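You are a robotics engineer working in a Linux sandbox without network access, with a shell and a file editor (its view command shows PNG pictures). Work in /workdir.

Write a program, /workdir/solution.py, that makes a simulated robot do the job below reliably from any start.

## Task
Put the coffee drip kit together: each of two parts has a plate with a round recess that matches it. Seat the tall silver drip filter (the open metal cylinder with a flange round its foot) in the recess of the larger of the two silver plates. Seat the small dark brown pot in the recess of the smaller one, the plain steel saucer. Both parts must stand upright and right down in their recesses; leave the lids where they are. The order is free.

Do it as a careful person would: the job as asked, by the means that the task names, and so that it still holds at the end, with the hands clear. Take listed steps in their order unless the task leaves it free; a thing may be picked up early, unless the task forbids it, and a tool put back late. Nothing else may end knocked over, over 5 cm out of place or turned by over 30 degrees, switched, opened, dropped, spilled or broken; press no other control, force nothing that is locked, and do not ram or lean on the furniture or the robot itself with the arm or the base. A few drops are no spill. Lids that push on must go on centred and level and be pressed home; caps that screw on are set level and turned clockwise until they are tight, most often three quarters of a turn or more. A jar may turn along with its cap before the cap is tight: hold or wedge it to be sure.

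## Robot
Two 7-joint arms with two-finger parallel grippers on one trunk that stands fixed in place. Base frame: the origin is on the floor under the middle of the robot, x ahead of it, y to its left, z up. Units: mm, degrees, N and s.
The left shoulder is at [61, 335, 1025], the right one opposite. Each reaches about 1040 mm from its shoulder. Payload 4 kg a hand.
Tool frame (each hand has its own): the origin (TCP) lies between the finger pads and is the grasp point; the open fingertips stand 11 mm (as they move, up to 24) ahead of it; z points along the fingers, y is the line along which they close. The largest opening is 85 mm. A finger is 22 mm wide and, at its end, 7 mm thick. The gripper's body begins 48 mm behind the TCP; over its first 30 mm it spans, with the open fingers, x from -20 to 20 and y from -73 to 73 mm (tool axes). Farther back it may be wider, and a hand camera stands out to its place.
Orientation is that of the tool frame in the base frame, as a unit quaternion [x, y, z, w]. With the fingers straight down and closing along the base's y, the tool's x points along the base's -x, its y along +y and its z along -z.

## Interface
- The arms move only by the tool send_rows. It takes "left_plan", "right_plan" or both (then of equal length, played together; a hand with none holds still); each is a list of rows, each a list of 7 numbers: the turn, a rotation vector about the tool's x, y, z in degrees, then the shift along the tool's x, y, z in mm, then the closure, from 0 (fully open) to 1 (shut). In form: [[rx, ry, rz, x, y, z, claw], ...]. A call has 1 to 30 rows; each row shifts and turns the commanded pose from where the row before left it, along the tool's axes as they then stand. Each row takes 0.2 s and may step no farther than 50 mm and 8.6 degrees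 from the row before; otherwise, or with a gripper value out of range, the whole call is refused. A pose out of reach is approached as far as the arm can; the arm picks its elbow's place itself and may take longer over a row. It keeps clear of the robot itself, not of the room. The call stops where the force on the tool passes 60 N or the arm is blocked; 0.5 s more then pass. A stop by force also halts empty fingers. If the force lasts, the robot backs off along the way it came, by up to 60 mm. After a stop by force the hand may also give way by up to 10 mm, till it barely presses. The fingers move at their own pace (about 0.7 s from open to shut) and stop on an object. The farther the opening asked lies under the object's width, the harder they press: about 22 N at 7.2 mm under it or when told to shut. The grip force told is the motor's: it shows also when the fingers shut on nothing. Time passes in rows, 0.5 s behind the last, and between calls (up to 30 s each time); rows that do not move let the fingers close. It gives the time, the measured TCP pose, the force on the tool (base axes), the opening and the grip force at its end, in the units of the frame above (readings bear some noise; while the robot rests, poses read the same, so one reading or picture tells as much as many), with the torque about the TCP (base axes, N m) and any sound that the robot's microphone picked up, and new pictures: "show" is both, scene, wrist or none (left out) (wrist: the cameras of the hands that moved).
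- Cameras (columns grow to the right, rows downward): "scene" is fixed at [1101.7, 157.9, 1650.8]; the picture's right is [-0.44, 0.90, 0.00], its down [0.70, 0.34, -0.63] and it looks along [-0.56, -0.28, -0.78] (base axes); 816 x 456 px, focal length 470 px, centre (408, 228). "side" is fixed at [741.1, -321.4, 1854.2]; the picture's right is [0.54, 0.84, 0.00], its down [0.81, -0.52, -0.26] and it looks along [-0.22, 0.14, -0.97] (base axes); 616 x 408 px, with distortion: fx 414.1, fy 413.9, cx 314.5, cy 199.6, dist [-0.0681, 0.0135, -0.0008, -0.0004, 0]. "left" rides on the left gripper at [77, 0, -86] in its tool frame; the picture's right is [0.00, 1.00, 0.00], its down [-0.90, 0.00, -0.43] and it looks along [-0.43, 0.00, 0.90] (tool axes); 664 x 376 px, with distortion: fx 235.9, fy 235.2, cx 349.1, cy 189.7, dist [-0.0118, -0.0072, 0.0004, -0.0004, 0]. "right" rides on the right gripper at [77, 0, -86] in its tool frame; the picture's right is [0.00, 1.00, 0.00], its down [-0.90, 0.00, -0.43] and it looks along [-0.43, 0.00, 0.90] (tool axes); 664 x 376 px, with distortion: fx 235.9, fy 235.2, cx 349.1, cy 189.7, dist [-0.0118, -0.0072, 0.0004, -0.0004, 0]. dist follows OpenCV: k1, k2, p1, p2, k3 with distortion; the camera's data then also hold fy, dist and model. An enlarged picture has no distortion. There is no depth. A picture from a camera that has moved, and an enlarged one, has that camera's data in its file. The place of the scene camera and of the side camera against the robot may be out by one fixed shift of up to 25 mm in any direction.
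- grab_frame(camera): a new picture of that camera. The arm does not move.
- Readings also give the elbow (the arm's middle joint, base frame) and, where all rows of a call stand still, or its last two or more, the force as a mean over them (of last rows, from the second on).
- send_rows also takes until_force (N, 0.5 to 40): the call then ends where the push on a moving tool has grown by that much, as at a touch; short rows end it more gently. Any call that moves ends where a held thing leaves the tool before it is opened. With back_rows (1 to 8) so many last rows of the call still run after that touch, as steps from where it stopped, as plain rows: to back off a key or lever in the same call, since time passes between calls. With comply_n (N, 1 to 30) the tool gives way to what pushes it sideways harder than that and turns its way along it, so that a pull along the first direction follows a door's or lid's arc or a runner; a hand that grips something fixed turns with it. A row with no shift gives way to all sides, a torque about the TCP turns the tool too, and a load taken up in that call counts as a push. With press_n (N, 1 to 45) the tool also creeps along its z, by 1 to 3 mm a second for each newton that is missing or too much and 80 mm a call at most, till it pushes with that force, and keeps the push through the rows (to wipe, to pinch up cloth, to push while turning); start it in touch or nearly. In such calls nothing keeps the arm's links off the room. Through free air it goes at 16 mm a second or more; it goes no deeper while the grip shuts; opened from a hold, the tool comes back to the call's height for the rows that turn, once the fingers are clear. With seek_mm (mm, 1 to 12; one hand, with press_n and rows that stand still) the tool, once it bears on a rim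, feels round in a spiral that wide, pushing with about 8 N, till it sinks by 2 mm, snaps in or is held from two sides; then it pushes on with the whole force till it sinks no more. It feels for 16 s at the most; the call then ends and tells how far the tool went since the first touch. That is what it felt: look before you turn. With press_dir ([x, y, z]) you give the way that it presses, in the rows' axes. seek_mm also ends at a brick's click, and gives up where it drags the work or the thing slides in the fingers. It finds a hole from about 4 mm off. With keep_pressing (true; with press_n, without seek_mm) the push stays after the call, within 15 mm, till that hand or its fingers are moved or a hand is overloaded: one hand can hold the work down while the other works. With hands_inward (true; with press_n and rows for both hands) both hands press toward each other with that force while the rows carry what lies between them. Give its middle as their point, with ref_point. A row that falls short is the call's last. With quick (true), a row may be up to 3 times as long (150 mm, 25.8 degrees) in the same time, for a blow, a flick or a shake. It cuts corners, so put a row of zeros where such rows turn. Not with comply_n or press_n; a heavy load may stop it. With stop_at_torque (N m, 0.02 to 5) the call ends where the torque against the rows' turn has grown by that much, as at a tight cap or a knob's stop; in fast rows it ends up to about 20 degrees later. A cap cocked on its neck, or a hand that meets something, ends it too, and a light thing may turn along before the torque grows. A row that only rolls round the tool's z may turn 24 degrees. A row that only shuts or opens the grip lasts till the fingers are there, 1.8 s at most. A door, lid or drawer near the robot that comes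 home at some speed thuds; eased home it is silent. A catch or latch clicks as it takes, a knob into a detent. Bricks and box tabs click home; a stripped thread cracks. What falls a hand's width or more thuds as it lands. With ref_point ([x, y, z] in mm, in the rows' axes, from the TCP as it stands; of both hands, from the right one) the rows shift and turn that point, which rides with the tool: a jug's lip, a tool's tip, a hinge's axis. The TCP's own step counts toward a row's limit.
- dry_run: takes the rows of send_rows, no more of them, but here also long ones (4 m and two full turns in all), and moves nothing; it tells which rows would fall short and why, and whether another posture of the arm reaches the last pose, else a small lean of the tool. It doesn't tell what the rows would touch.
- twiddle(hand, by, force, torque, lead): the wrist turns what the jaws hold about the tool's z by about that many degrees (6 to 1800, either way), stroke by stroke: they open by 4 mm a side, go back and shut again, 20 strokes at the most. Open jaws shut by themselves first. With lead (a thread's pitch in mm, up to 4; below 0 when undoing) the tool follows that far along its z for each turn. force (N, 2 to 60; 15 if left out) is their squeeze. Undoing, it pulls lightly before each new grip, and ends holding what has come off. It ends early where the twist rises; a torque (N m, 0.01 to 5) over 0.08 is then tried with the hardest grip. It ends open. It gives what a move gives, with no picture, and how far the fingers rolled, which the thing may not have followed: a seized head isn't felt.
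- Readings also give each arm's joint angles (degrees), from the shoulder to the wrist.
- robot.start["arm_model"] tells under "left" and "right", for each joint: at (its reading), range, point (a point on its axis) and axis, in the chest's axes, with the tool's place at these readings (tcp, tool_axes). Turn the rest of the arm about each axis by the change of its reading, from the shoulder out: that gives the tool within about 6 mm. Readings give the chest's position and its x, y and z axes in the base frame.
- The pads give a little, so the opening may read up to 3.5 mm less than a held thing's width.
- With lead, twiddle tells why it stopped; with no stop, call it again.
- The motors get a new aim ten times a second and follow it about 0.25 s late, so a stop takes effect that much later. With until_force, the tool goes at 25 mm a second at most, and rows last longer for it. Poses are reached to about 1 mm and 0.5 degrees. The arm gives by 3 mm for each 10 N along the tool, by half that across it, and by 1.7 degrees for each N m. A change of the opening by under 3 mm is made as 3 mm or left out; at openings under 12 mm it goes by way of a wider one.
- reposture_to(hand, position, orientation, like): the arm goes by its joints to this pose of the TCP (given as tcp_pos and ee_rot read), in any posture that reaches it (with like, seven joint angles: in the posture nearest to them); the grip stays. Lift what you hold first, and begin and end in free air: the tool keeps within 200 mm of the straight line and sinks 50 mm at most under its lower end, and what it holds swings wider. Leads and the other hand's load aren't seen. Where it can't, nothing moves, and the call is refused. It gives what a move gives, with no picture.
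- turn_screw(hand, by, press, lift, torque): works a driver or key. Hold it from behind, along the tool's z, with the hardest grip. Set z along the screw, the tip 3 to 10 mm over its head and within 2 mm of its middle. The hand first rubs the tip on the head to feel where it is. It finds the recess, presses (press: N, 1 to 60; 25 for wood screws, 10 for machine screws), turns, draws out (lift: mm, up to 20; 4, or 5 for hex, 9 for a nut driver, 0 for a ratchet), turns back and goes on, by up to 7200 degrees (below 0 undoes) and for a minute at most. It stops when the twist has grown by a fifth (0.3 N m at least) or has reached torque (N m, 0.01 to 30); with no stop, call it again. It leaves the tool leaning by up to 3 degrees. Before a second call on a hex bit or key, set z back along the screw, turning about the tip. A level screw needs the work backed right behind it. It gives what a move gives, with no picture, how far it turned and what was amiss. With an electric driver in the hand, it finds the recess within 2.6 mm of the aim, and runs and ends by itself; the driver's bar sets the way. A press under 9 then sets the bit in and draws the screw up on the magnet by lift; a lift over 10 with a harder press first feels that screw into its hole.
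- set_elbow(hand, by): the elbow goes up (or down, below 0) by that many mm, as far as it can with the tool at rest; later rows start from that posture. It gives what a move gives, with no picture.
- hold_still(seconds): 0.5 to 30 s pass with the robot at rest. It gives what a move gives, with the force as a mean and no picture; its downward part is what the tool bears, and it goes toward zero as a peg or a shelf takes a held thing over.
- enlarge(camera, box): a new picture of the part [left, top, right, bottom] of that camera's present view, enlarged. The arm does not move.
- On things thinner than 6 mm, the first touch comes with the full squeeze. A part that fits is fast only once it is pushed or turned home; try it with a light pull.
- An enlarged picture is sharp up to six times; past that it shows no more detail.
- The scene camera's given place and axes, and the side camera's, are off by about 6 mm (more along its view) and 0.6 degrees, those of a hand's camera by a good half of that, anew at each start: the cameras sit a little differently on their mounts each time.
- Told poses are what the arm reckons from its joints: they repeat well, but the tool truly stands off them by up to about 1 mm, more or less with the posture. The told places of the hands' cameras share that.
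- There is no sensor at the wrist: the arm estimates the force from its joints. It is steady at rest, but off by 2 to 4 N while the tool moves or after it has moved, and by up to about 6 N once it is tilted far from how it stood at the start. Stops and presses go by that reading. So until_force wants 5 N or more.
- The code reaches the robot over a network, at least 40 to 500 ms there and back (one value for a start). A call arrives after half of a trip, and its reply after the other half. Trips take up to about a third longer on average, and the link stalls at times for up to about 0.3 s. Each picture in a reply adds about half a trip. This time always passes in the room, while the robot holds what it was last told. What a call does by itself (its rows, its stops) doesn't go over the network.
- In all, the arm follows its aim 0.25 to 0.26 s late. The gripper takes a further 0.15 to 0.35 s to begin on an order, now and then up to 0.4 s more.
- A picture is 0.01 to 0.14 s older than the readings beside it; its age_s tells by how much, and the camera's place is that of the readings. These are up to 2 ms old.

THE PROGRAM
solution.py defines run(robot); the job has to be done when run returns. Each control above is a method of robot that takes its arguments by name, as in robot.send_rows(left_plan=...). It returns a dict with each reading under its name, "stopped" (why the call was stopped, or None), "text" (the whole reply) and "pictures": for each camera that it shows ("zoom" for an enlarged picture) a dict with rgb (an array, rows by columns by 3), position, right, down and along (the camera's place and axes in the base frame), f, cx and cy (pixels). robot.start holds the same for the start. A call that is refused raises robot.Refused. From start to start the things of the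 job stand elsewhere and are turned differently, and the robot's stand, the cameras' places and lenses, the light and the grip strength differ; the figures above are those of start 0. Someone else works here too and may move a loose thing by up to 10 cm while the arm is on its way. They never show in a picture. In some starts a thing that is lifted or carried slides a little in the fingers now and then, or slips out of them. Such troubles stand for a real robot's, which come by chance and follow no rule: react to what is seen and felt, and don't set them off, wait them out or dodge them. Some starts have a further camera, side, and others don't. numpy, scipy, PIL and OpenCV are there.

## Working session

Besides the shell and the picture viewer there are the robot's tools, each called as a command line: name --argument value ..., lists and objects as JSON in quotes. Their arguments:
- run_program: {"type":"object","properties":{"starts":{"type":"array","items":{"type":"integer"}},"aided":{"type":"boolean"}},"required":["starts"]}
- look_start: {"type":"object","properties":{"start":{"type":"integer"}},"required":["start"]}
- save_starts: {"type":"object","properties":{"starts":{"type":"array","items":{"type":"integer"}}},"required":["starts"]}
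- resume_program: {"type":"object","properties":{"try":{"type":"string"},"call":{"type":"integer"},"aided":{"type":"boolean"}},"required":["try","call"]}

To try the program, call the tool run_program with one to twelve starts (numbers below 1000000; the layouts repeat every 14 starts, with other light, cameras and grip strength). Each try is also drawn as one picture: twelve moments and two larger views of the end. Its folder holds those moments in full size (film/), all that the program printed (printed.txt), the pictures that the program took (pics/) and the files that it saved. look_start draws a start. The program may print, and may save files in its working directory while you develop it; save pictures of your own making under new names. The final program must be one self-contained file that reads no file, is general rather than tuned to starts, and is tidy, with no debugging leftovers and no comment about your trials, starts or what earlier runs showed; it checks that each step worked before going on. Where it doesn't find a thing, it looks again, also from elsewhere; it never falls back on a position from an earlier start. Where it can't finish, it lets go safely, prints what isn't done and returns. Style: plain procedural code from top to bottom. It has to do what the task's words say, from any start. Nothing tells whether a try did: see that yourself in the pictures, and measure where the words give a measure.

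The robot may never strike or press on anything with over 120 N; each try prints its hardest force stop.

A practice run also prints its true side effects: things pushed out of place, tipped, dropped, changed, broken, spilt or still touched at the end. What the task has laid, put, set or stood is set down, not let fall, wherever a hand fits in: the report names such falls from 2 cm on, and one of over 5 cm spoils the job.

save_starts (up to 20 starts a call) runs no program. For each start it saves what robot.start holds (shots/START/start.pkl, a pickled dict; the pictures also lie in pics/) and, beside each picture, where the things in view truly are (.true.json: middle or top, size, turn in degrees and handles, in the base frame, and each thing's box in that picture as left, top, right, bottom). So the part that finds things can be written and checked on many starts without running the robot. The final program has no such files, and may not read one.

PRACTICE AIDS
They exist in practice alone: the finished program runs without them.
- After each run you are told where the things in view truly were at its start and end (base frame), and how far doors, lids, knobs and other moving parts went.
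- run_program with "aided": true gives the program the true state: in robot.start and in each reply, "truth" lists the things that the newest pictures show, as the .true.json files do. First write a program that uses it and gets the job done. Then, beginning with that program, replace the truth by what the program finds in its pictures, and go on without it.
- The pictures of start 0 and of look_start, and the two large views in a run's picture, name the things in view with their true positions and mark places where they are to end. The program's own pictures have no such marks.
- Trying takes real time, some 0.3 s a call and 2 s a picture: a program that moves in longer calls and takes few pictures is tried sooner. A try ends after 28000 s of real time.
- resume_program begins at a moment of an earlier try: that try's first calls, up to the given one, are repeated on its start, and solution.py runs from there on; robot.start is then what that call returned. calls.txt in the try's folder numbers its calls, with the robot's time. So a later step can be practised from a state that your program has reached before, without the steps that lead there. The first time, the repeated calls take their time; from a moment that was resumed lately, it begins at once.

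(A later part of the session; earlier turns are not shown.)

View /workdir/pics/m_scene_0.png

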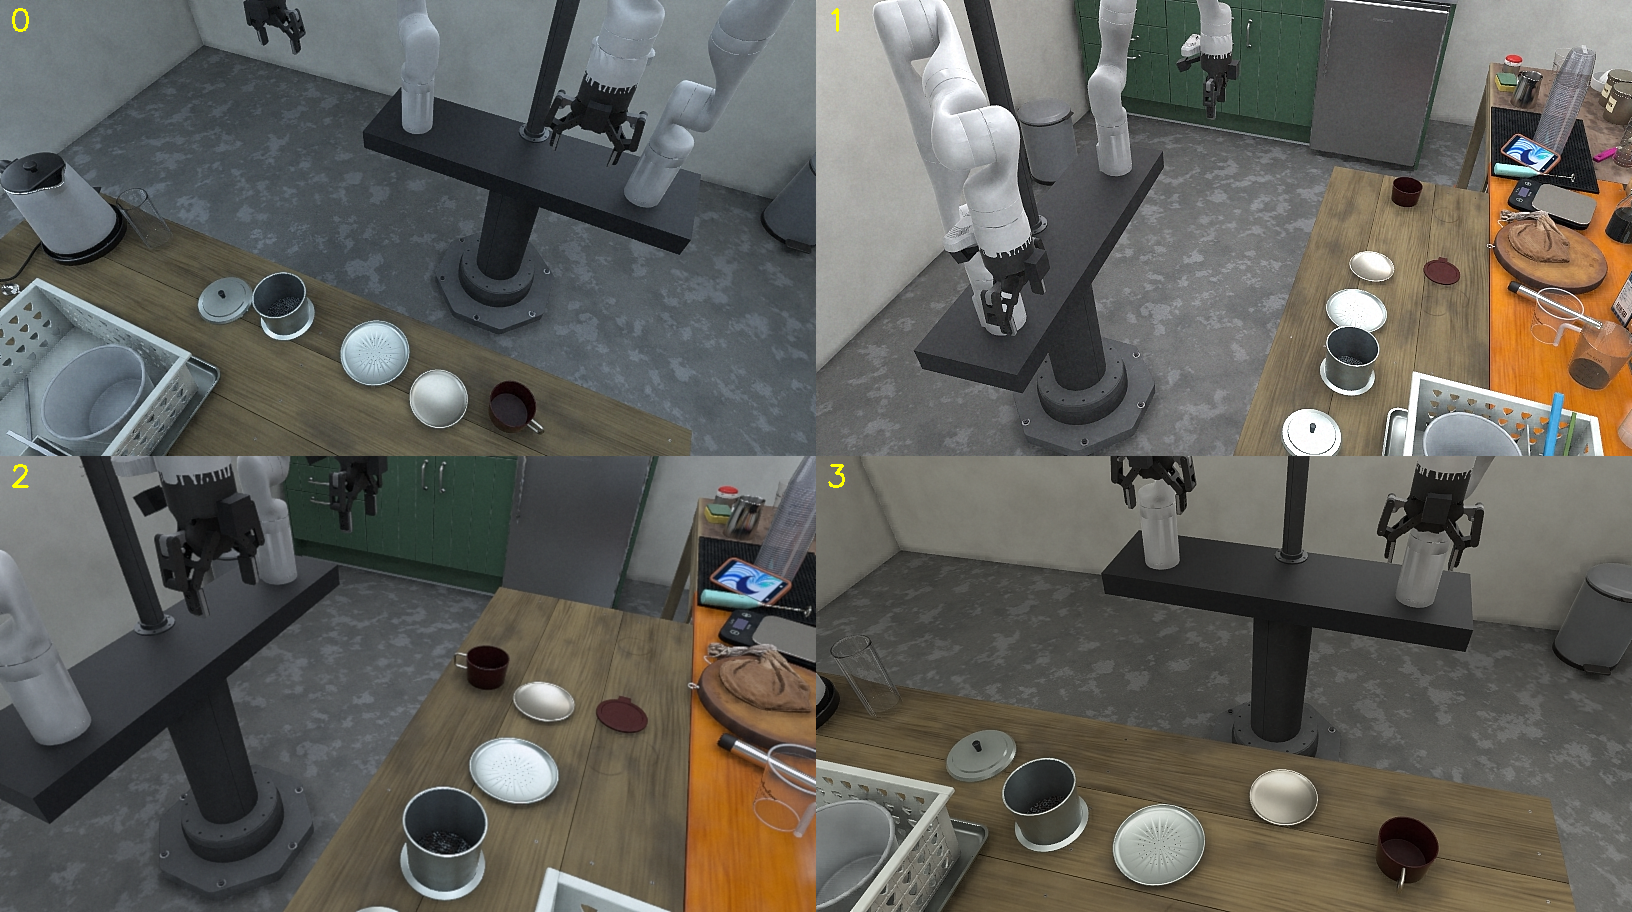

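View /workdir/pics/m_scene_4.png

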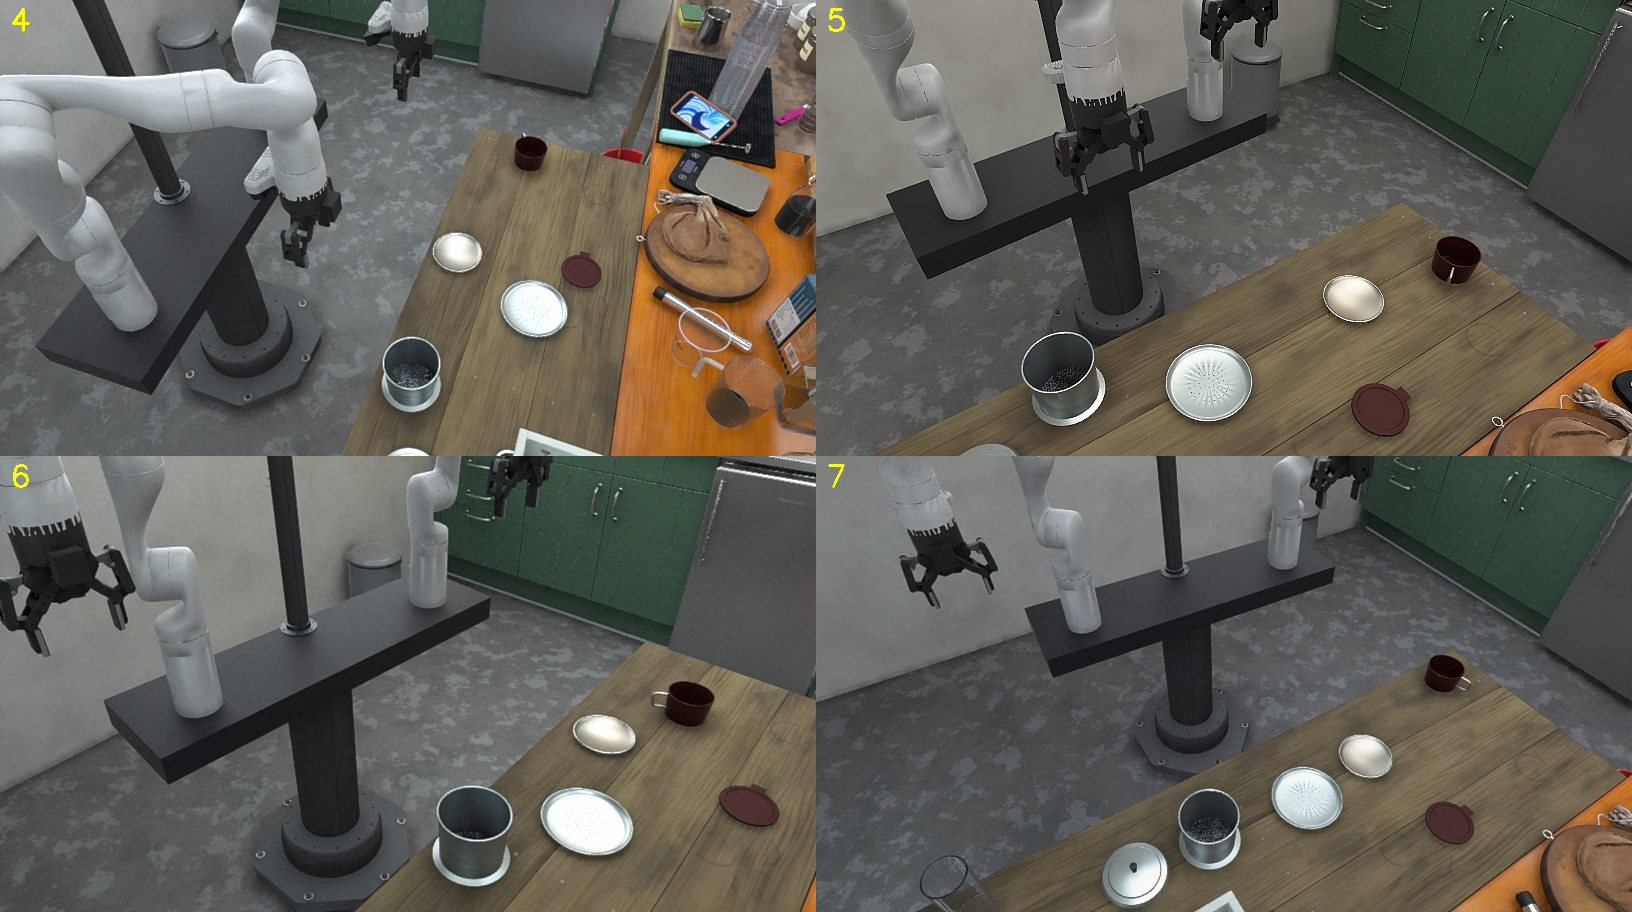

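View /workdir/pics/m_scene_8.png

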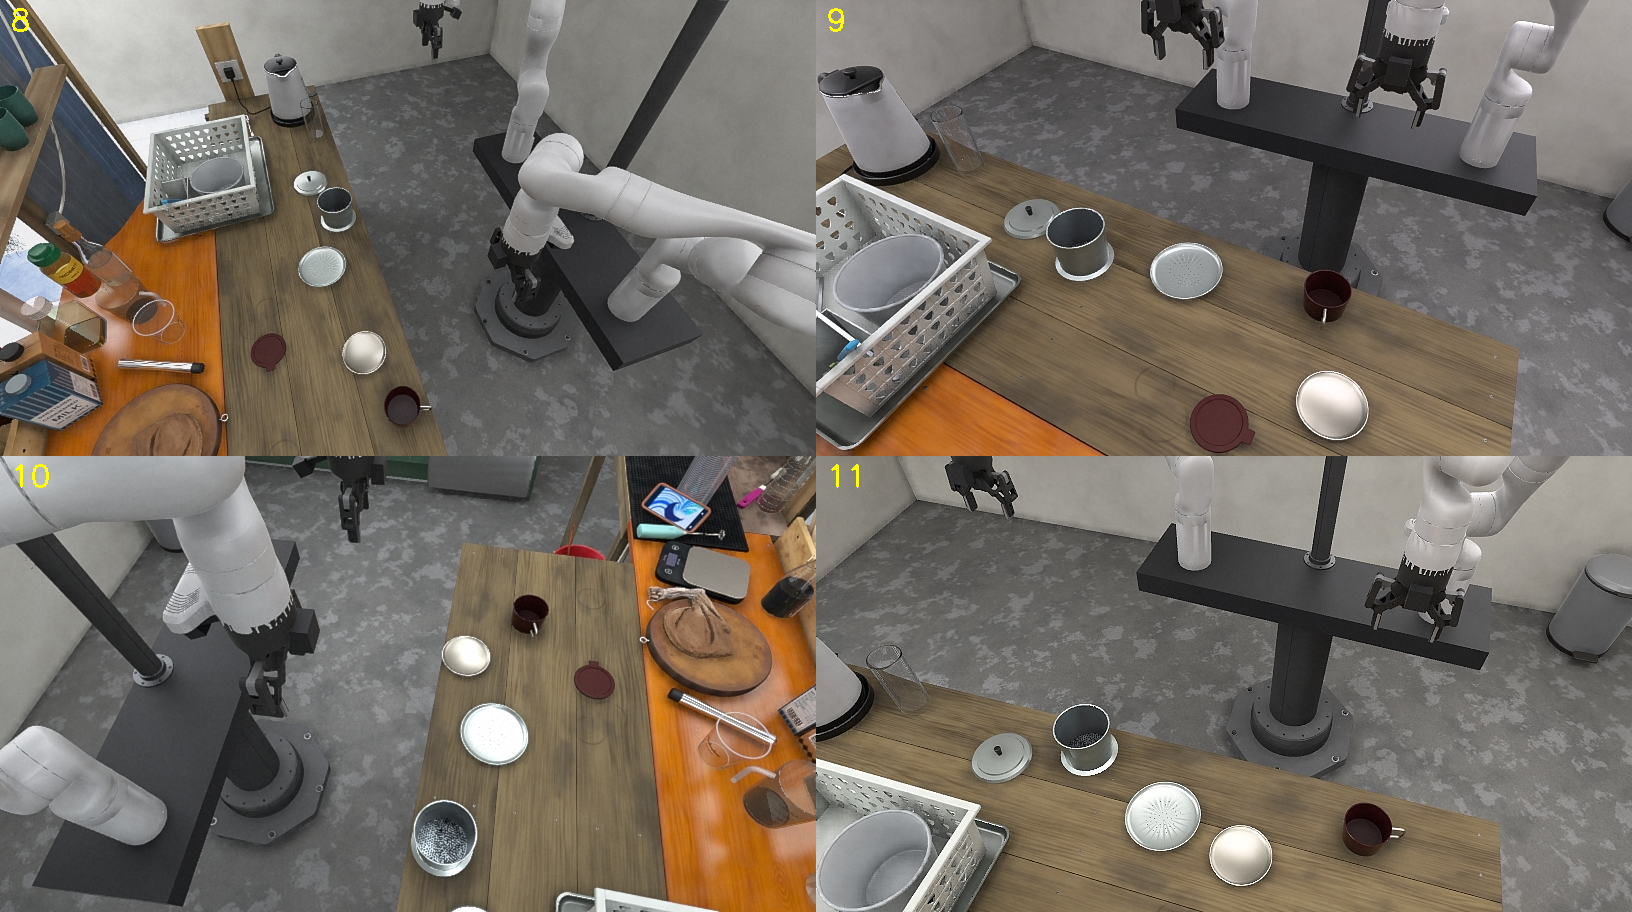

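View /workdir/pics/m_scene_12.png

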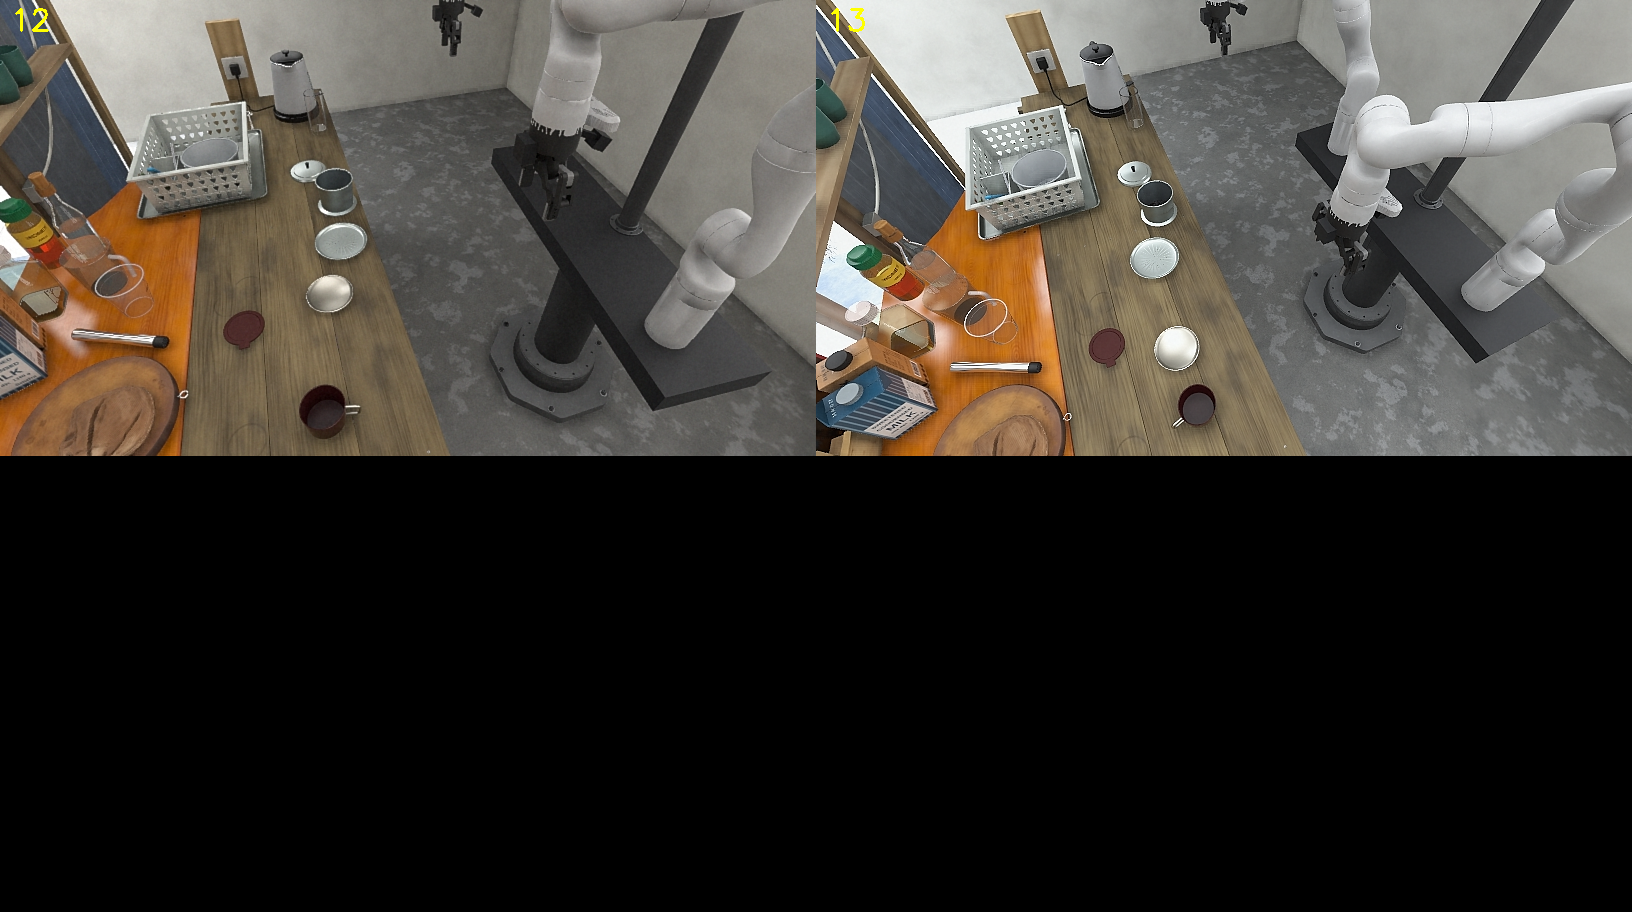

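```bash
mkdir -p /workdir/dev; cd /workdir; cat > dev/base.py <<'EOF'
import pickle, math, time
import numpy as np, cv2
from scipy.spatial.transform import Rotation as Rot

SH={'left':np.array([61,335,1025.]),'right':np.array([61,-335,1025.])}
def pose(r,h): return np.array(r[h+'_tcp_pos'],float), Rot.from_quat(r[h+'_ee_rot']).as_matrix()
def toolR(head,tilt):
    a=math.radians(head); t=math.radians(tilt)
    f=np.array([math.cos(a),math.sin(a),0]); up=np.array([0,0,1.])
    z=f*math.sin(t)-up*math.cos(t); x=f*math.cos(t)+up*math.sin(t)
    return np.column_stack([x,np.cross(z,x),z])
def rows_to(p0,R0,p1,R1,claw,step=45,turn=8):
    rv=Rot.from_matrix(R0.T@R1).as_rotvec()
    n=max(1,math.ceil(np.linalg.norm(p1-p0)/step),math.ceil(math.degrees(np.linalg.norm(rv))/turn))
    rows=[];R=R0
    for i in range(n):
        rows.append([*np.degrees(rv/n),*(R.T@(p1-p0)/n),claw]); R=R@Rot.from_rotvec(rv/n).as_matrix()
    return [[float(v) for v in r] for r in rows]
S={}
LOG=[]
def move(robot,h,p,R,claw,step=45,turn=8,**kw):
    p=np.array(p,float)
    p0,R0=pose(S['r'],h)
    rows=rows_to(p0,R0,p,R,claw,step,turn)
    for i in range(0,len(rows),30):
        S['r']=r=robot.send_rows(**{h+'_plan':rows[i:i+30]},**kw)
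    p1,R1=pose(r,h)
    print(h,'move',np.round(p,1),'err',np.round(p1-p,1),np.round(np.degrees(Rot.from_matrix(R.T@R1).as_rotvec()),2),r['stopped'],'F',r[h+'_contact_force'],'w',r[h+'_grip_width'],'q',r[h+'_joint angles'],'t',r['clock'])
    return r
def keep(tag,r):
    LOG.append((tag,{k:v for k,v in r.items()},dict(S['r'],pictures=None)))
def dump():
    pickle.dump(LOG,open('log.pkl','wb'))
def proj(c,P):
    d=np.asarray(P,float)-c['position']; z=d@c['along']
    return np.stack([c['cx']+c['f']*(d@c['right'])/z,c['cy']+c.get('fy',c['f'])*(d@c['down'])/z],-1)
def zoom(robot,name,c,P,rad):
    uv=proj(c,P); z=(np.asarray(P)-c['position'])@c['along']; w=rad*c['f']/z
    H,W=c['rgb'].shape[:2]
    box=[int(max(0,uv[0]-w)),int(max(0,uv[1]-w)),int(min(W,uv[0]+w)),int(min(H,uv[1]+w))]
    r=robot.enlarge(camera=name,box=box)
    z=r['pictures']['zoom']
    print('zoom',box,{k:(v.shape if k=='rgb' else v) for k,v in z.items()}, list(r))
    return r
EOF
cat > dev/ex1.py <<'EOF'
def run(robot):
    S['r']=robot.start
    T={t['name']:t for t in robot.start['truth']}
    print(robot.start['truth'])
    for h,names in (('left',['small brown pot','tin saucer']),('right',['coffee drip filter','phin plate'])):
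        first=True
        for n in names:
            c=np.array(T[n].get('centre',T[n].get('top')))
            d=c-SH[h]; head=math.degrees(math.atan2(d[1],d[0]))
            R=toolR(head,40)
            p=np.array([c[0],c[1],900.])-30*np.array([d[0],d[1],0])/np.hypot(d[0],d[1])
            if first:
                r=robot.reposture_to(hand=h,position=[float(v) for v in p+[0,0,80]],orientation=[float(v) for v in Rot.from_matrix(R).as_quat()])
                S['r']=r; print(r['text']); first=False
            r=move(robot,h,p,R,0,show='wrist'); keep(n,r)
            print(r['text'])
            keep(n+' zoom',zoom(robot,h,r['pictures'][h],c,85))
            keep(n+' szoom',zoom(robot,'scene',robot.start['pictures']['scene'],c,85))
        move(robot,h,SH[h]+[500,0,50],toolR(0,20),0)
    dump()
EOF
cat dev/base.py dev/ex1.py > solution.py
```

```text
(no output)
```

run_program --starts '[0]' --aided true

```text
start 0: the program ran to its end; ended at 25 s after 16 calls; force stops 0; side effects: none; picture: runs/002_start0/film.png
truly, at the start (base frame, mm): coffee drip filter middle [777.0, -292.0, 804.0], turned 169.0 degrees; phin plate top [769.0, -84.0, 764.0], turned 2.0 degrees; small brown pot middle [765.0, 208.0, 786.0], turned -105.0 degrees; tin saucer top [796.0, 68.0, 764.0], turned -90.0 degrees
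truly, at the end (base frame, mm): coffee drip filter middle [777.0, -292.0, 804.0], turned 169.0 degrees; phin plate top [769.0, -84.0, 764.0], turned 2.0 degrees; small brown pot middle [765.0, 208.0, 786.0], turned -105.0 degrees; tin saucer top [796.0, 68.0, 764.0], turned -90.0 degrees; filter lid middle [808.0, -435.0, 778.0], turned -88.0 degrees
ray([ 0.0592, -0.9983, -0.0023]), 'down': array([-0.9678, -0.0569, -0.2456]), 'along': array([ 0.245 ,  0.0168, -0.9694]), 'f': 461.3, 'cx': 333.0, 'cy': 131.3, 'age_s': 0.033, 'rgb': (377, 664, 3)} ['stopped', 'text', '1.96 times; it has an f, cx and cy of its own', 'truth', 'pictures']
zoom [239, 260, 322, 343] {'position': array([1101.7,  157.9, 1650.8]), 'right': array([-0.439 ,  0.8985,  0.    ]), 'down': array([ 0.6987,  0.3414, -0.6288]), 'along': array([-0.5649, -0.276 , -0.7776]), 'f': 2581.1, 'cx': 1108.5, 'cy': -175.8, 'age_s': 0.033, 'rgb': (456, 816, 3)} ['stopped', 'text', '5.49 times; it has an f, cx and cy of its own', 'truth', 'pictures']
right move [740.7 -94.  900. ] err [ 0.4  0.  -0.2] [-0.43  0.13 -0.24] None F [-1.9, 2.5, 2.2] w 85.1 q [1.8, 45.9, -29.9, 87.4, 67.7, 20.4, -55.1] t 22.4
clock: 22.4
left_tcp_pos: [560.2, 333.9, 1074.7]
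left_ee_rot: [0.984, 0.001, 0.175, -0.003]
left_contact_force: [-2.0, 0.8, 2.0]
left_ft_torque: [-0.05, -0.09, -0.24]
left_grip_width: 85.1
left_grasp_force: 0.1
left_joint angles: [39.4, 15.1, 52.1, 92.5, -17.5, 58.8, 16.2]
left_elbow: [152.9, 263.1, 1429.9]
right_tcp_pos: [741.1, -94.0, 899.8]
right_ee_rot: [0.926, 0.16, 0.339, -0.054]
right_contact_force: [-1.9, 2.5, 2.2]
right_ft_torque: [-0.43, 0.11, -0.25]
right_grip_width: 85.1
right_grasp_force: 0.0
right_joint angles: [1.8, 45.9, -29.9, 87.4, 67.7, 20.4, -55.1]
right_elbow: [360.0, -327.0, 1319.9]
right joints allow a turn about the tool's z of: [230.0, -230.0]
chest position: [0.1, -0.0, 1024.9]
chest axes: [[1.0, 0.0, 0.0], [0.0, 1.0, 0.0], [0.0, 0.0, 1.0]]
zoom [267, 145, 428, 305] {'position': array([ 744. ,  -92.5, 1014.5]), 'right': array([ 0.3334, -0.9427,  0.0034]), 'down': array([-0.9118, -0.3235, -0.2528]), 'along': array([ 0.2394,  0.0812, -0.9675]), 'f': 551.6, 'cx': 335.6, 'cy': 104.9, 'age_s': 0.035, 'rgb': (377, 664, 3)} ['stopped', 'text', '2.34 times; it has an f, cx and cy of its own', 'truth', 'pictures']
zoom [330, 306, 414, 390] {'position': array([1101.7,  157.9, 1650.8]), 'right': array([-0.439 ,  0.8985,  0.    ]), 'down': array([ 0.6987,  0.3414, -0.6288]), 'along': array([-0.5649, -0.276 , -0.7776]), 'f': 2550.4, 'cx': 603.4, 'cy': -423.4, 'age_s': 0.022, 'rgb': (456, 816, 3)} ['stopped', 'text', '5.43 times; it has an f, cx and cy of its own', 'truth', 'pictures']
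right move [ 561. -335. 1075.] err [ 0.  -2.1 -0.5] [ 0.47  0.28 -0.03] None F [0.4, 0.9, 1.1] w 85.1 q [-43.7, 21.1, -59.2, 89.7, 24.6, 60.3, -19.2] t 25.2
```

```bash
cd /workdir/runs/002_start0; ls -R . | head -60; cat calls.txt; grep -v '^\(left_\|right_\|chest\|clock\)' printed.txt | cut -c1-400; python3 -c "
import pickle,cv2,numpy as np
L=pickle.load(open('log.pkl','rb'))
ims=[]
for t,r,s in L:
    for c,p in r['pictures'].items():
        im=cv2.resize(p['rgb'][...,::-1],(664,377)); ims.append(im)
rows=[np.hstack(ims[i:i+3]) for i in range(0,12,3)]
cv2.imwrite('/workdir/pics/a.png',np.vstack(rows))
"
```

```text
.:
calls.txt
film
film.png
log.pkl
pics
printed.txt
solution.py

./film:
00_0s.png
01_0s.png
02_6s.png
03_6s.png
04_13s.png
05_13s.png
06_19s.png
07_19s.png
08_25s.png
09_25s.png
10_25s.png
11_25s.png

./pics:
000_left.json
000_left.png
000_right.json
000_right.png
000_scene.json
000_scene.png
000_side.json
000_side.png
003_left.json
003_left.png
004_zoom.json
004_zoom.png
005_zoom.json
005_zoom.png
006_left.json
006_left.png
007_zoom.json
007_zoom.png
008_zoom.json
008_zoom.png
013_right.json
013_right.png
014_zoom.json
014_zoom.png
015_zoom.json
015_zoom.png
016_right.json
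016_right.png
017_zoom.json
017_zoom.png
018_zoom.json
018_zoom.png
1 6.4 s reposture_to
2 7.6 s send_rows
3 7.9 s enlarge
4 8.1 s enlarge
5 9.7 s send_rows
6 9.9 s enlarge
7 10.1 s enlarge
8 13.4 s send_rows
9 18.8 s reposture_to
10 20.1 s send_rows
11 20.4 s enlarge
12 20.6 s enlarge
13 22.4 s send_rows
14 22.6 s enlarge
15 22.9 s enlarge
16 25.2 s send_rows
[{'name': 'coffee drip filter', 'centre': [777.0, -292.0, 804.0], 'size': [111.0, 111.0, 88.0], 'yaw': 169.0, 'tilt': 0, 'foot_top_z': [760.0, 848.0]}, {'name': 'phin plate', 'top': [769.0, -84.0, 764.0], 'size': [96.0, 96.0], 'yaw': 2.0}, {'name': 'small brown pot', 'centre': [765.0, 208.0, 786.0], 'size': [110.0, 80.0, 52.0], 'yaw': -105.0, 'tilt': 0, 'foot_top_z': [760.0, 812.0]}, {'name': 'tin
left move [735.5 213.3 900. ] err [-0.5  0.6 -0.2] [ 0.28 -0.24  0.  ] None F [0.1, 0.8, -0.9] w 85.1 q [17.8, 38.4, 12.7, 96.1, -50.7, 9.4, 47.1] t 7.6
left joints allow a turn about the tool's z of: [240.0, -240.0]
zoom [262, 133, 437, 308] {'position': array([ 739. ,  212.6, 1015.7]), 'right': array([-0.1745, -0.9846, -0.0045]), 'down': array([-0.954 ,  0.1703, -0.2466]), 'along': array([ 0.2435, -0.0387, -0.9691]), 'f': 503.8, 'cx': 330.9, 'cy': 121.7, 'age_s': 0.026, 'rgb': (377, 664, 3)} ['stopped', 'text', '2.14 times; it has an f, cx and cy of its own', 'truth', 'pictures']
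zoom [467, 361, 561, 455] {'position': array([1101.7,  157.9, 1650.8]), 'right': array([-0.439 ,  0.8985,  0.    ]), 'down': array([ 0.6987,  0.3414, -0.6288]), 'along': array([-0.5649, -0.276 , -0.7776]), 'f': 2279.0, 'cx': -106.2, 'cy': -645.2, 'age_s': 0.034, 'rgb': (456, 816, 3)} ['stopped', 'text', '4.85 times; it has an f, cx and cy of its own', 'truth', 'pictures']
left move [767.8  78.2 900. ] err [ 1.1 -0.6  0.1] [-0.08  0.05 -0.01] None F [-1.8, -0.1, 0.9] w 85.1 q [31.3, 46.2, 21.5, 81.3, -48.2, 19.3, 39.5] t 9.7
left joints allow a turn about the tool's z of: [230.0, -230.0]
zoom [268, 145, 428, 305] {'position': array([ 771.5,   76.1, 1015.1]), 'right': array([-0.3447, -0.9388,  0.0015]), 'down': array([-0.9092,  0.3334, -0.2496]), 'along': array([ 0.2338, -0.0875, -0.9683]), 'f': 551.6, 'cx': 334.4, 'cy': 104.9, 'age_s': 0.051, 'rgb': (377, 664, 3)} ['stopped', 'text', '2.34 times; it has an f, cx and cy of its own', 'truth', 'pictures']
zoom [391, 348, 481, 438] {'position': array([1101.7,  157.9, 1650.8]), 'right': array([-0.439 ,  0.8985,  0.    ]), 'down': array([ 0.6987,  0.3414, -0.6288]), 'along': array([-0.5649, -0.276 , -0.7776]), 'f': 2380.3, 'cx': 266.1, 'cy': -608.0, 'age_s': 0.052, 'rgb': (456, 816, 3)} ['stopped', 'text', '5.07 times; it has an f, cx and cy of its own', 'truth', 'pictures']
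left move [ 561.  335. 1075.] err [-1.1 -0.3 -0.4] [ 0.36  0.17 -0.05] None F [-1.4, 0.3, 0.0] w 85.1 q [39.4, 15.0, 52.2, 92.5, -17.5, 58.8, 16.3] t 13.4
right move [ 747.1 -293.8  900. ] err [-0.7  0.2 -0.6] [ 0.08 -0.33  0.05] None F [-2.8, 3.3, 2.5] w 85.1 q [-12.0, 41.2, -23.7, 94.4, 67.1, 14.6, -58.6] t 20.1
right joints allow a turn about the tool's z of: [240.0, -240.0]
zoom [253, 123, 444, 314] {'position': array([ 750.8, -293.8, 1014.7]), 'right': array([ 0.0592, -0.9983, -0.0023]), 'down': array([-0.9678, -0.0569, -0.2456]), 'along': array([ 0.245 ,  0.0168, -0.9694]), 'f': 461.3, 'cx': 333.0, 'cy': 131.3, 'age_s': 0.033, 'rgb': (377, 664, 3)} ['stopped', 'text', '1.96 times; it has an f, cx and cy of its own', 'truth', 'pictures']
zoom [239, 260, 322, 343] {'position': array([1101.7,  157.9, 1650.8]), 'right': array([-0.439 ,  0.8985,  0.    ]), 'down': array([ 0.6987,  0.3414, -0.6288]), 'along': array([-0.5649, -0.276 , -0.7776]), 'f': 2581.1, 'cx': 1108.5, 'cy': -175.8, 'age_s': 0.033, 'rgb': (456, 816, 3)} ['stopped', 'text', '5.49 times; it has an f, cx and cy of its own', 'truth', 'pictures']
right move [740.7 -94.  900. ] err [ 0.4  0.  -0.2] [-0.43  0.13 -0.24] None F [-1.9, 2.5, 2.2] w 85.1 q [1.8, 45.9, -29.9, 87.4, 67.7, 20.4, -55.1] t 22.4
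right joints allow a turn about the tool's z of: [230.0, -230.0]
zoom [267, 145, 428, 305] {'position': array([ 744. ,  -92.5, 1014.5]), 'right': array([ 0.3334, -0.9427,  0.0034]), 'down': array([-0.9118, -0.3235, -0.2528]), 'along': array([ 0.2394,  0.0812, -0.9675]), 'f': 551.6, 'cx': 335.6, 'cy': 104.9, 'age_s': 0.035, 'rgb': (377, 664, 3)} ['stopped', 'text', '2.34 times; it has an f, cx and cy of its own', 'truth', 'pictures']
zoom [330, 306, 414, 390] {'position': array([1101.7,  157.9, 1650.8]), 'right': array([-0.439 ,  0.8985,  0.    ]), 'down': array([ 0.6987,  0.3414, -0.6288]), 'along': array([-0.5649, -0.276 , -0.7776]), 'f': 2550.4, 'cx': 603.4, 'cy': -423.4, 'age_s': 0.022, 'rgb': (456, 816, 3)} ['stopped', 'text', '5.43 times; it has an f, cx and cy of its own', 'truth', 'pictures']
right move [ 561. -335. 1075.] err [ 0.  -2.1 -0.5] [ 0.47  0.28 -0.03] None F [0.4, 0.9, 1.1] w 85.1 q [-43.7, 21.1, -59.2, 89.7, 24.6, 60.3, -19.2] t 25.2
```

View /workdir/pics/a.png

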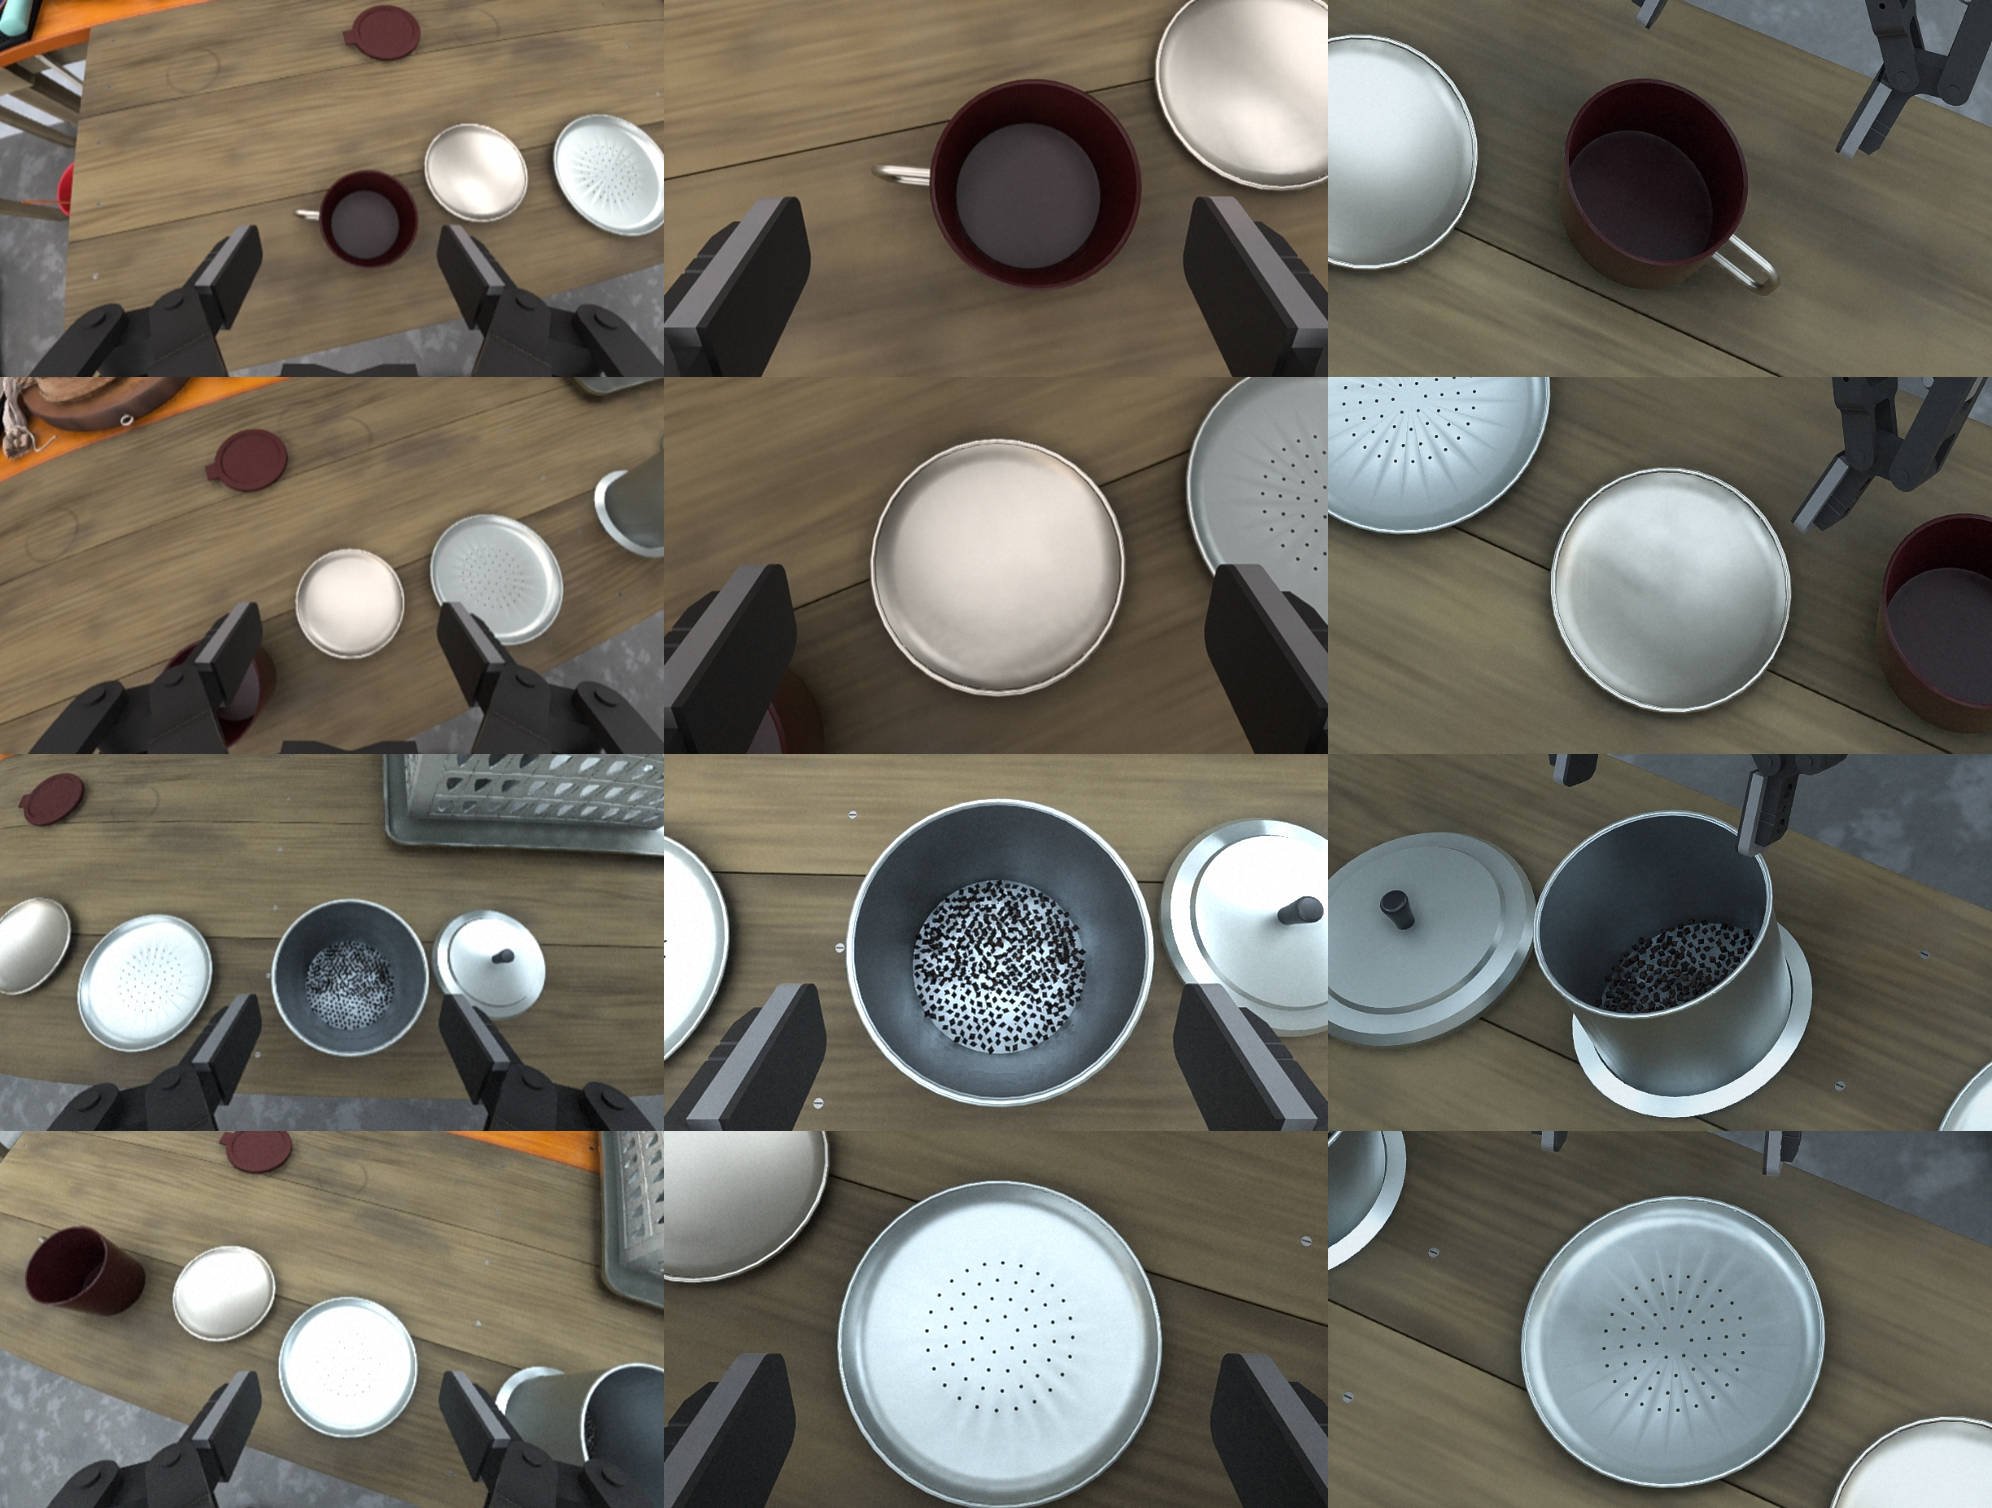

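```bash
cd /workdir; cat > dev/ex2.py <<'EOF'
def run(robot):
    S['r']=robot.start
    T={t['name']:t for t in robot.start['truth']}
    for h,names in (('left',['small brown pot','tin saucer']),('right',['coffee drip filter','phin plate'])):
        first=True
        for n in names:
            c=np.array(T[n].get('centre',T[n].get('top')))
            d=c-SH[h]; head=math.degrees(math.atan2(d[1],d[0]))
            f=np.array([d[0],d[1],0])/np.hypot(d[0],d[1])
            for dh,tilt,back,z in ((0,40,30,890),(35,35,40,900),(-35,35,40,900),(0,85,150,830),(0,105,190,800),(0,60,100,950)):
                R=toolR(head+dh,tilt)
                f=toolR(head+dh,90)[:,2]
                p=np.array([c[0],c[1],z])-back*f
                if first:
                    r=robot.reposture_to(hand=h,position=[float(v) for v in p+[0,0,80]],orientation=[float(v) for v in Rot.from_matrix(R).as_quat()],like=[10,30,0,90,0,20,0])
                    S['r']=r; first=False
                if tilt==85: move(robot,h,p+[0,0,90],toolR(head,60),0)
                r=move(robot,h,p,R,0,show='wrist'); keep(n,r)
                keep(n+' zoom',zoom(robot,h,r['pictures'][h],c,75))
        move(robot,h,SH[h]+[500,0,50],toolR(0,20),0)
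    dump()
EOF
sed -i "s/^    print('zoom',box.*$//" dev/base.py
cat dev/base.py dev/ex2.py > solution.py
```

```text
(no output)
```

run_program --starts '[0]' --aided true

```text
start 0: the program ran to its end; ended at 90 s after 56 calls; force stops 0; side effects: none; picture: runs/003_start0/film.png
truly, at the start (base frame, mm): coffee drip filter middle [777.0, -292.0, 804.0], turned 169.0 degrees; phin plate top [769.0, -84.0, 764.0], turned 2.0 degrees; small brown pot middle [765.0, 208.0, 786.0], turned -105.0 degrees; tin saucer top [796.0, 68.0, 764.0], turned -90.0 degrees
truly, at the end (base frame, mm): coffee drip filter middle [777.0, -292.0, 804.0], turned 169.0 degrees; phin plate top [769.0, -84.0, 764.0], turned 2.0 degrees; small brown pot middle [765.0, 208.0, 786.0], turned -105.0 degrees; tin saucer top [796.0, 68.0, 764.0], turned -90.0 degrees; filter lid middle [808.0, -435.0, 778.0], turned -88.0 degrees
9  0.32] None F [1.3, 0.9, -1.1] w 85.1 q [-49.3, 45.7, -99.0, 88.7, -120.4, -83.4, 134.3] t 43.3
right move [ 747.1 -293.8  890. ] err [-0.2 -0.3  0.3] [ 0.    0.02 -0.1 ] None F [-1.2, 3.2, 1.9] w 85.1 q [2.4, 39.4, -0.4, 95.6, -3.9, 5.0, 4.7] t 52.4
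right move [ 745.7 -316.9  900. ] err [-0.1  0.1  0.1] [0.11 0.06 0.01] None F [0.9, 1.9, 2.2] w 85.1 q [-30.7, 50.8, -39.6, 78.4, 7.6, 32.9, 42.8] t 54.4
right move [ 742.9 -271.1  900. ] err [0.9 0.3 0.4] [-0.11  0.23  0.06] None F [-2.7, 2.1, 1.7] w 85.1 q [35.8, 47.6, 36.8, 80.8, -2.5, 32.1, -45.1] t 57.4
right move [ 627.3 -301.   920. ] err [-0.8 -0.2 -0.1] [-0.09 -0.26 -0.05] None F [-2.1, 3.8, 2.2] w 85.1 q [22.1, 33.9, 26.5, 134.6, 14.1, -47.7, -20.2] t 59.8
right move [ 627.3 -301.   830. ] err [ 0.6 -0.6  0.8] [-0.03  0.13 -0.01] None F [-3.5, 4.9, 2.7] w 85.1 q [17.8, 76.6, 18.1, 133.4, -8.6, -111.3, -21.8] t 61.6
right move [ 587.3 -303.4  800. ] err [ 0.3  1.  -0.4] [ 0.22 -0.36  0.16] None F [-5.2, 3.0, 2.1] w 85.1 q [38.7, 106.2, 30.1, 120.6, -53.3, -117.2, -58.0] t 63.8
right move [ 677.2 -298.   950. ] err [-1.  -1.1 -0.5] [-0.02  0.58  0.24] None F [-4.0, 0.5, 1.8] w 85.1 q [46.8, 48.4, 68.0, 125.8, 39.6, -52.9, -62.9] t 67.3
right move [740.7 -94.  890. ] err [ 0.5 -0.3 -1. ] [-0.14 -0.16  0.12] None F [-1.2, 3.0, 2.0] w 85.1 q [47.0, 51.0, 50.2, 89.5, 95.4, -33.0, -115.8] t 69.5
right move [ 745.8 -116.6  900. ] err [-0.8  0.6  1.1] [ 0.16 -0.4  -0.17] None F [-1.1, 1.3, 1.2] w 85.1 q [27.5, 53.0, 43.1, 71.9, 106.5, -62.0, -92.2] t 71.5
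right move [730.5 -73.3 900. ] err [-0.7 -4.3 -0.5] [ 2.97  0.03 -3.47] None F [-1.9, 4.7, 0.7] w 85.1 q [63.4, 80.4, 101.2, 77.1, 93.9, -67.9, -175.4] t 75.6
right move [ 627.6 -134.1  920. ] err [-0.4 -0.2  0.8] [-0.13  0.26 -0.26] None F [-1.5, 3.2, 1.1] w 85.1 q [66.6, 93.0, 107.8, 129.8, 39.6, -92.0, -106.4] t 78.0
right move [ 627.6 -134.1  830. ] err [-0.1  0.7 -1.5] [ 0.21 -0.25  0.07] None F [-2.6, 2.5, -0.7] w 85.1 q [75.0, 117.7, 75.4, 129.4, -23.1, -76.6, -98.6] t 79.8
right move [ 589.9 -147.5  800. ] err [-0.2  0.3  0.3] [-0.24 -0.13  0.13] None F [-3.9, 3.9, 0.4] w 85.1 q [66.1, 112.1, 42.7, 116.9, -58.8, -97.2, -65.3] t 83.1
right move [ 674.7 -117.4  950. ] err [-0.   0.2  0. ] [ 0.1  -0.11 -0.09] None F [-2.8, 2.1, 1.0] w 85.1 q [64.0, 55.2, 74.1, 119.2, 44.5, -54.5, -74.9] t 86.0
right move [ 561. -335. 1075.] err [-0.4  0.8 -1.1] [-0.04  0.51  0.23] None F [-1.7, 2.2, 2.5] w 85.1 q [55.2, 37.7, 98.3, 93.1, 128.5, -77.7, -135.7] t 89.4
```

```bash
cd /workdir/runs/003_start0; grep ^left printed.txt | cut -c1-200; python3 -c "
import pickle,cv2,numpy as np
L=pickle.load(open('log.pkl','rb'))
ims=[]
for t,r,s in L:
    for c,p in r['pictures'].items():
        if c=='zoom':
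            im=cv2.resize(p['rgb'][...,::-1],(664,377)); ims.append(im)
rows=[np.hstack(ims[i+3:i+6]) for i in range(0,24,6)]
cv2.imwrite('/workdir/pics/a.png',np.vstack(rows))
"
```

```text
left move [735.5 213.3 890. ] err [-0.5  0.5 -0.7] [ 0.04 -0.08  0.04] None F [-0.8, -0.6, 0.2] w 85.1 q [8.9, 39.2, -0.9, 96.3, 0.7, 4.6, 0.2] t 9.5
left move [728.7 191.2 900. ] err [1.3 0.5 0.3] [-0.19 -0.03 -0.36] None F [0.7, 0.9, 0.9] w 85.1 q [44.9, 48.6, 41.7, 81.4, -10.5, 32.2, -38.9] t 11.5
left move [736.8 236.4 900. ] err [-1.  -0.9  0.4] [-0.33 -0.22  0.17] None F [-0.3, 0.0, 1.0] w 85.1 q [-21.3, 48.9, -34.0, 78.7, -0.7, 33.2, 48.9] t 14.3
left move [617.4 234.6 920. ] err [ 0.1  0.2 -0.1] [ 0.27 -0.05  0.12] None F [-0.9, -0.4, 1.8] w 85.1 q [-13.6, 37.0, -30.9, 133.5, -14.0, -49.0, 24.4] t 16.8
left move [617.4 234.6 830. ] err [ 0.4 -0.1  0.5] [-0.01 -0.19 -0.14] None F [-2.5, 0.4, 1.9] w 85.1 q [-10.8, 79.3, -22.3, 132.8, 14.3, -109.4, 28.7] t 18.6
left move [578.  241.7 800. ] err [-0.3  0.4 -1. ] [0.23 0.18 0.08] None F [0.8, 0.8, 4.6] w 85.1 q [-26.0, 107.6, -28.4, 118.8, 55.2, -117.3, 56.8] t 20.6
left move [666.6 225.8 950. ] err [ 0.2 -1.4  0.8] [-0.18  0.14  0.01] None F [-1.7, 0.3, 1.3] w 85.1 q [-33.5, 52.5, -67.0, 122.8, -37.5, -52.0, 65.4] t 23.4
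left move [767.8  78.2 890. ] err [-0.1 -0.  -0.5] [ 0.26 -0.15 -0.02] None F [0.5, 0.5, 1.3] w 85.1 q [-7.7, 59.6, -56.3, 79.9, -93.2, -39.0, 122.5] t 25.6
left move [757.4  57.6 900. ] err [-0.4  0.8 -0.4] [-0.28 -0.06  0.01] None F [1.5, 1.5, -0.5] w 85.1 q [11.6, 60.0, -48.0, 62.9, -101.3, -64.8, 96.3] t 27.5
left move [773.  100.8 900. ] err [-1.3 -5.7  0.4] [ 5.11 -0.02 -7.05] None F [-1.9, 1.0, 1.9] w 85.1 q [-17.1, 80.0, -94.3, 66.8, -94.6, -63.0, 175.2] t 30.5
left move [655.  119.2 920. ] err [-0.6 -0.4  0.4] [-0.2   0.25 -0.11] None F [2.7, 2.1, 3.0] w 85.1 q [-25.8, 86.6, -94.5, 121.0, -36.2, -78.3, 99.0] t 33.0
left move [655.  119.2 830. ] err [-0.4  1.  -0.3] [ 0.09 -0.3   0.21] None F [0.0, 1.3, 1.7] w 85.1 q [-29.2, 108.0, -67.1, 121.6, 24.1, -77.7, 82.3] t 34.7
left move [617.4 132.9 800. ] err [-0.  -0.1 -0.6] [-0.16 -0.24  0.02] None F [-0.5, 0.9, 2.4] w 85.1 q [-27.6, 114.9, -46.9, 110.5, 59.1, -90.3, 63.4] t 36.4
left move [702.  102.1 950. ] err [0.1 0.4 0.1] [ 0.09  0.51 -0.31] None F [-0.7, 0.4, 2.9] w 85.1 q [-22.3, 62.4, -72.9, 110.8, -41.6, -53.0, 80.4] t 39.9
left move [ 561.  335. 1075.] err [ 0.3 -0.2  1.7] [-0.17 -0.19  0.32] None F [1.3, 0.9, -1.1] w 85.1 q [-49.3, 45.7, -99.0, 88.7, -120.4, -83.4, 134.3] t 43.3
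```

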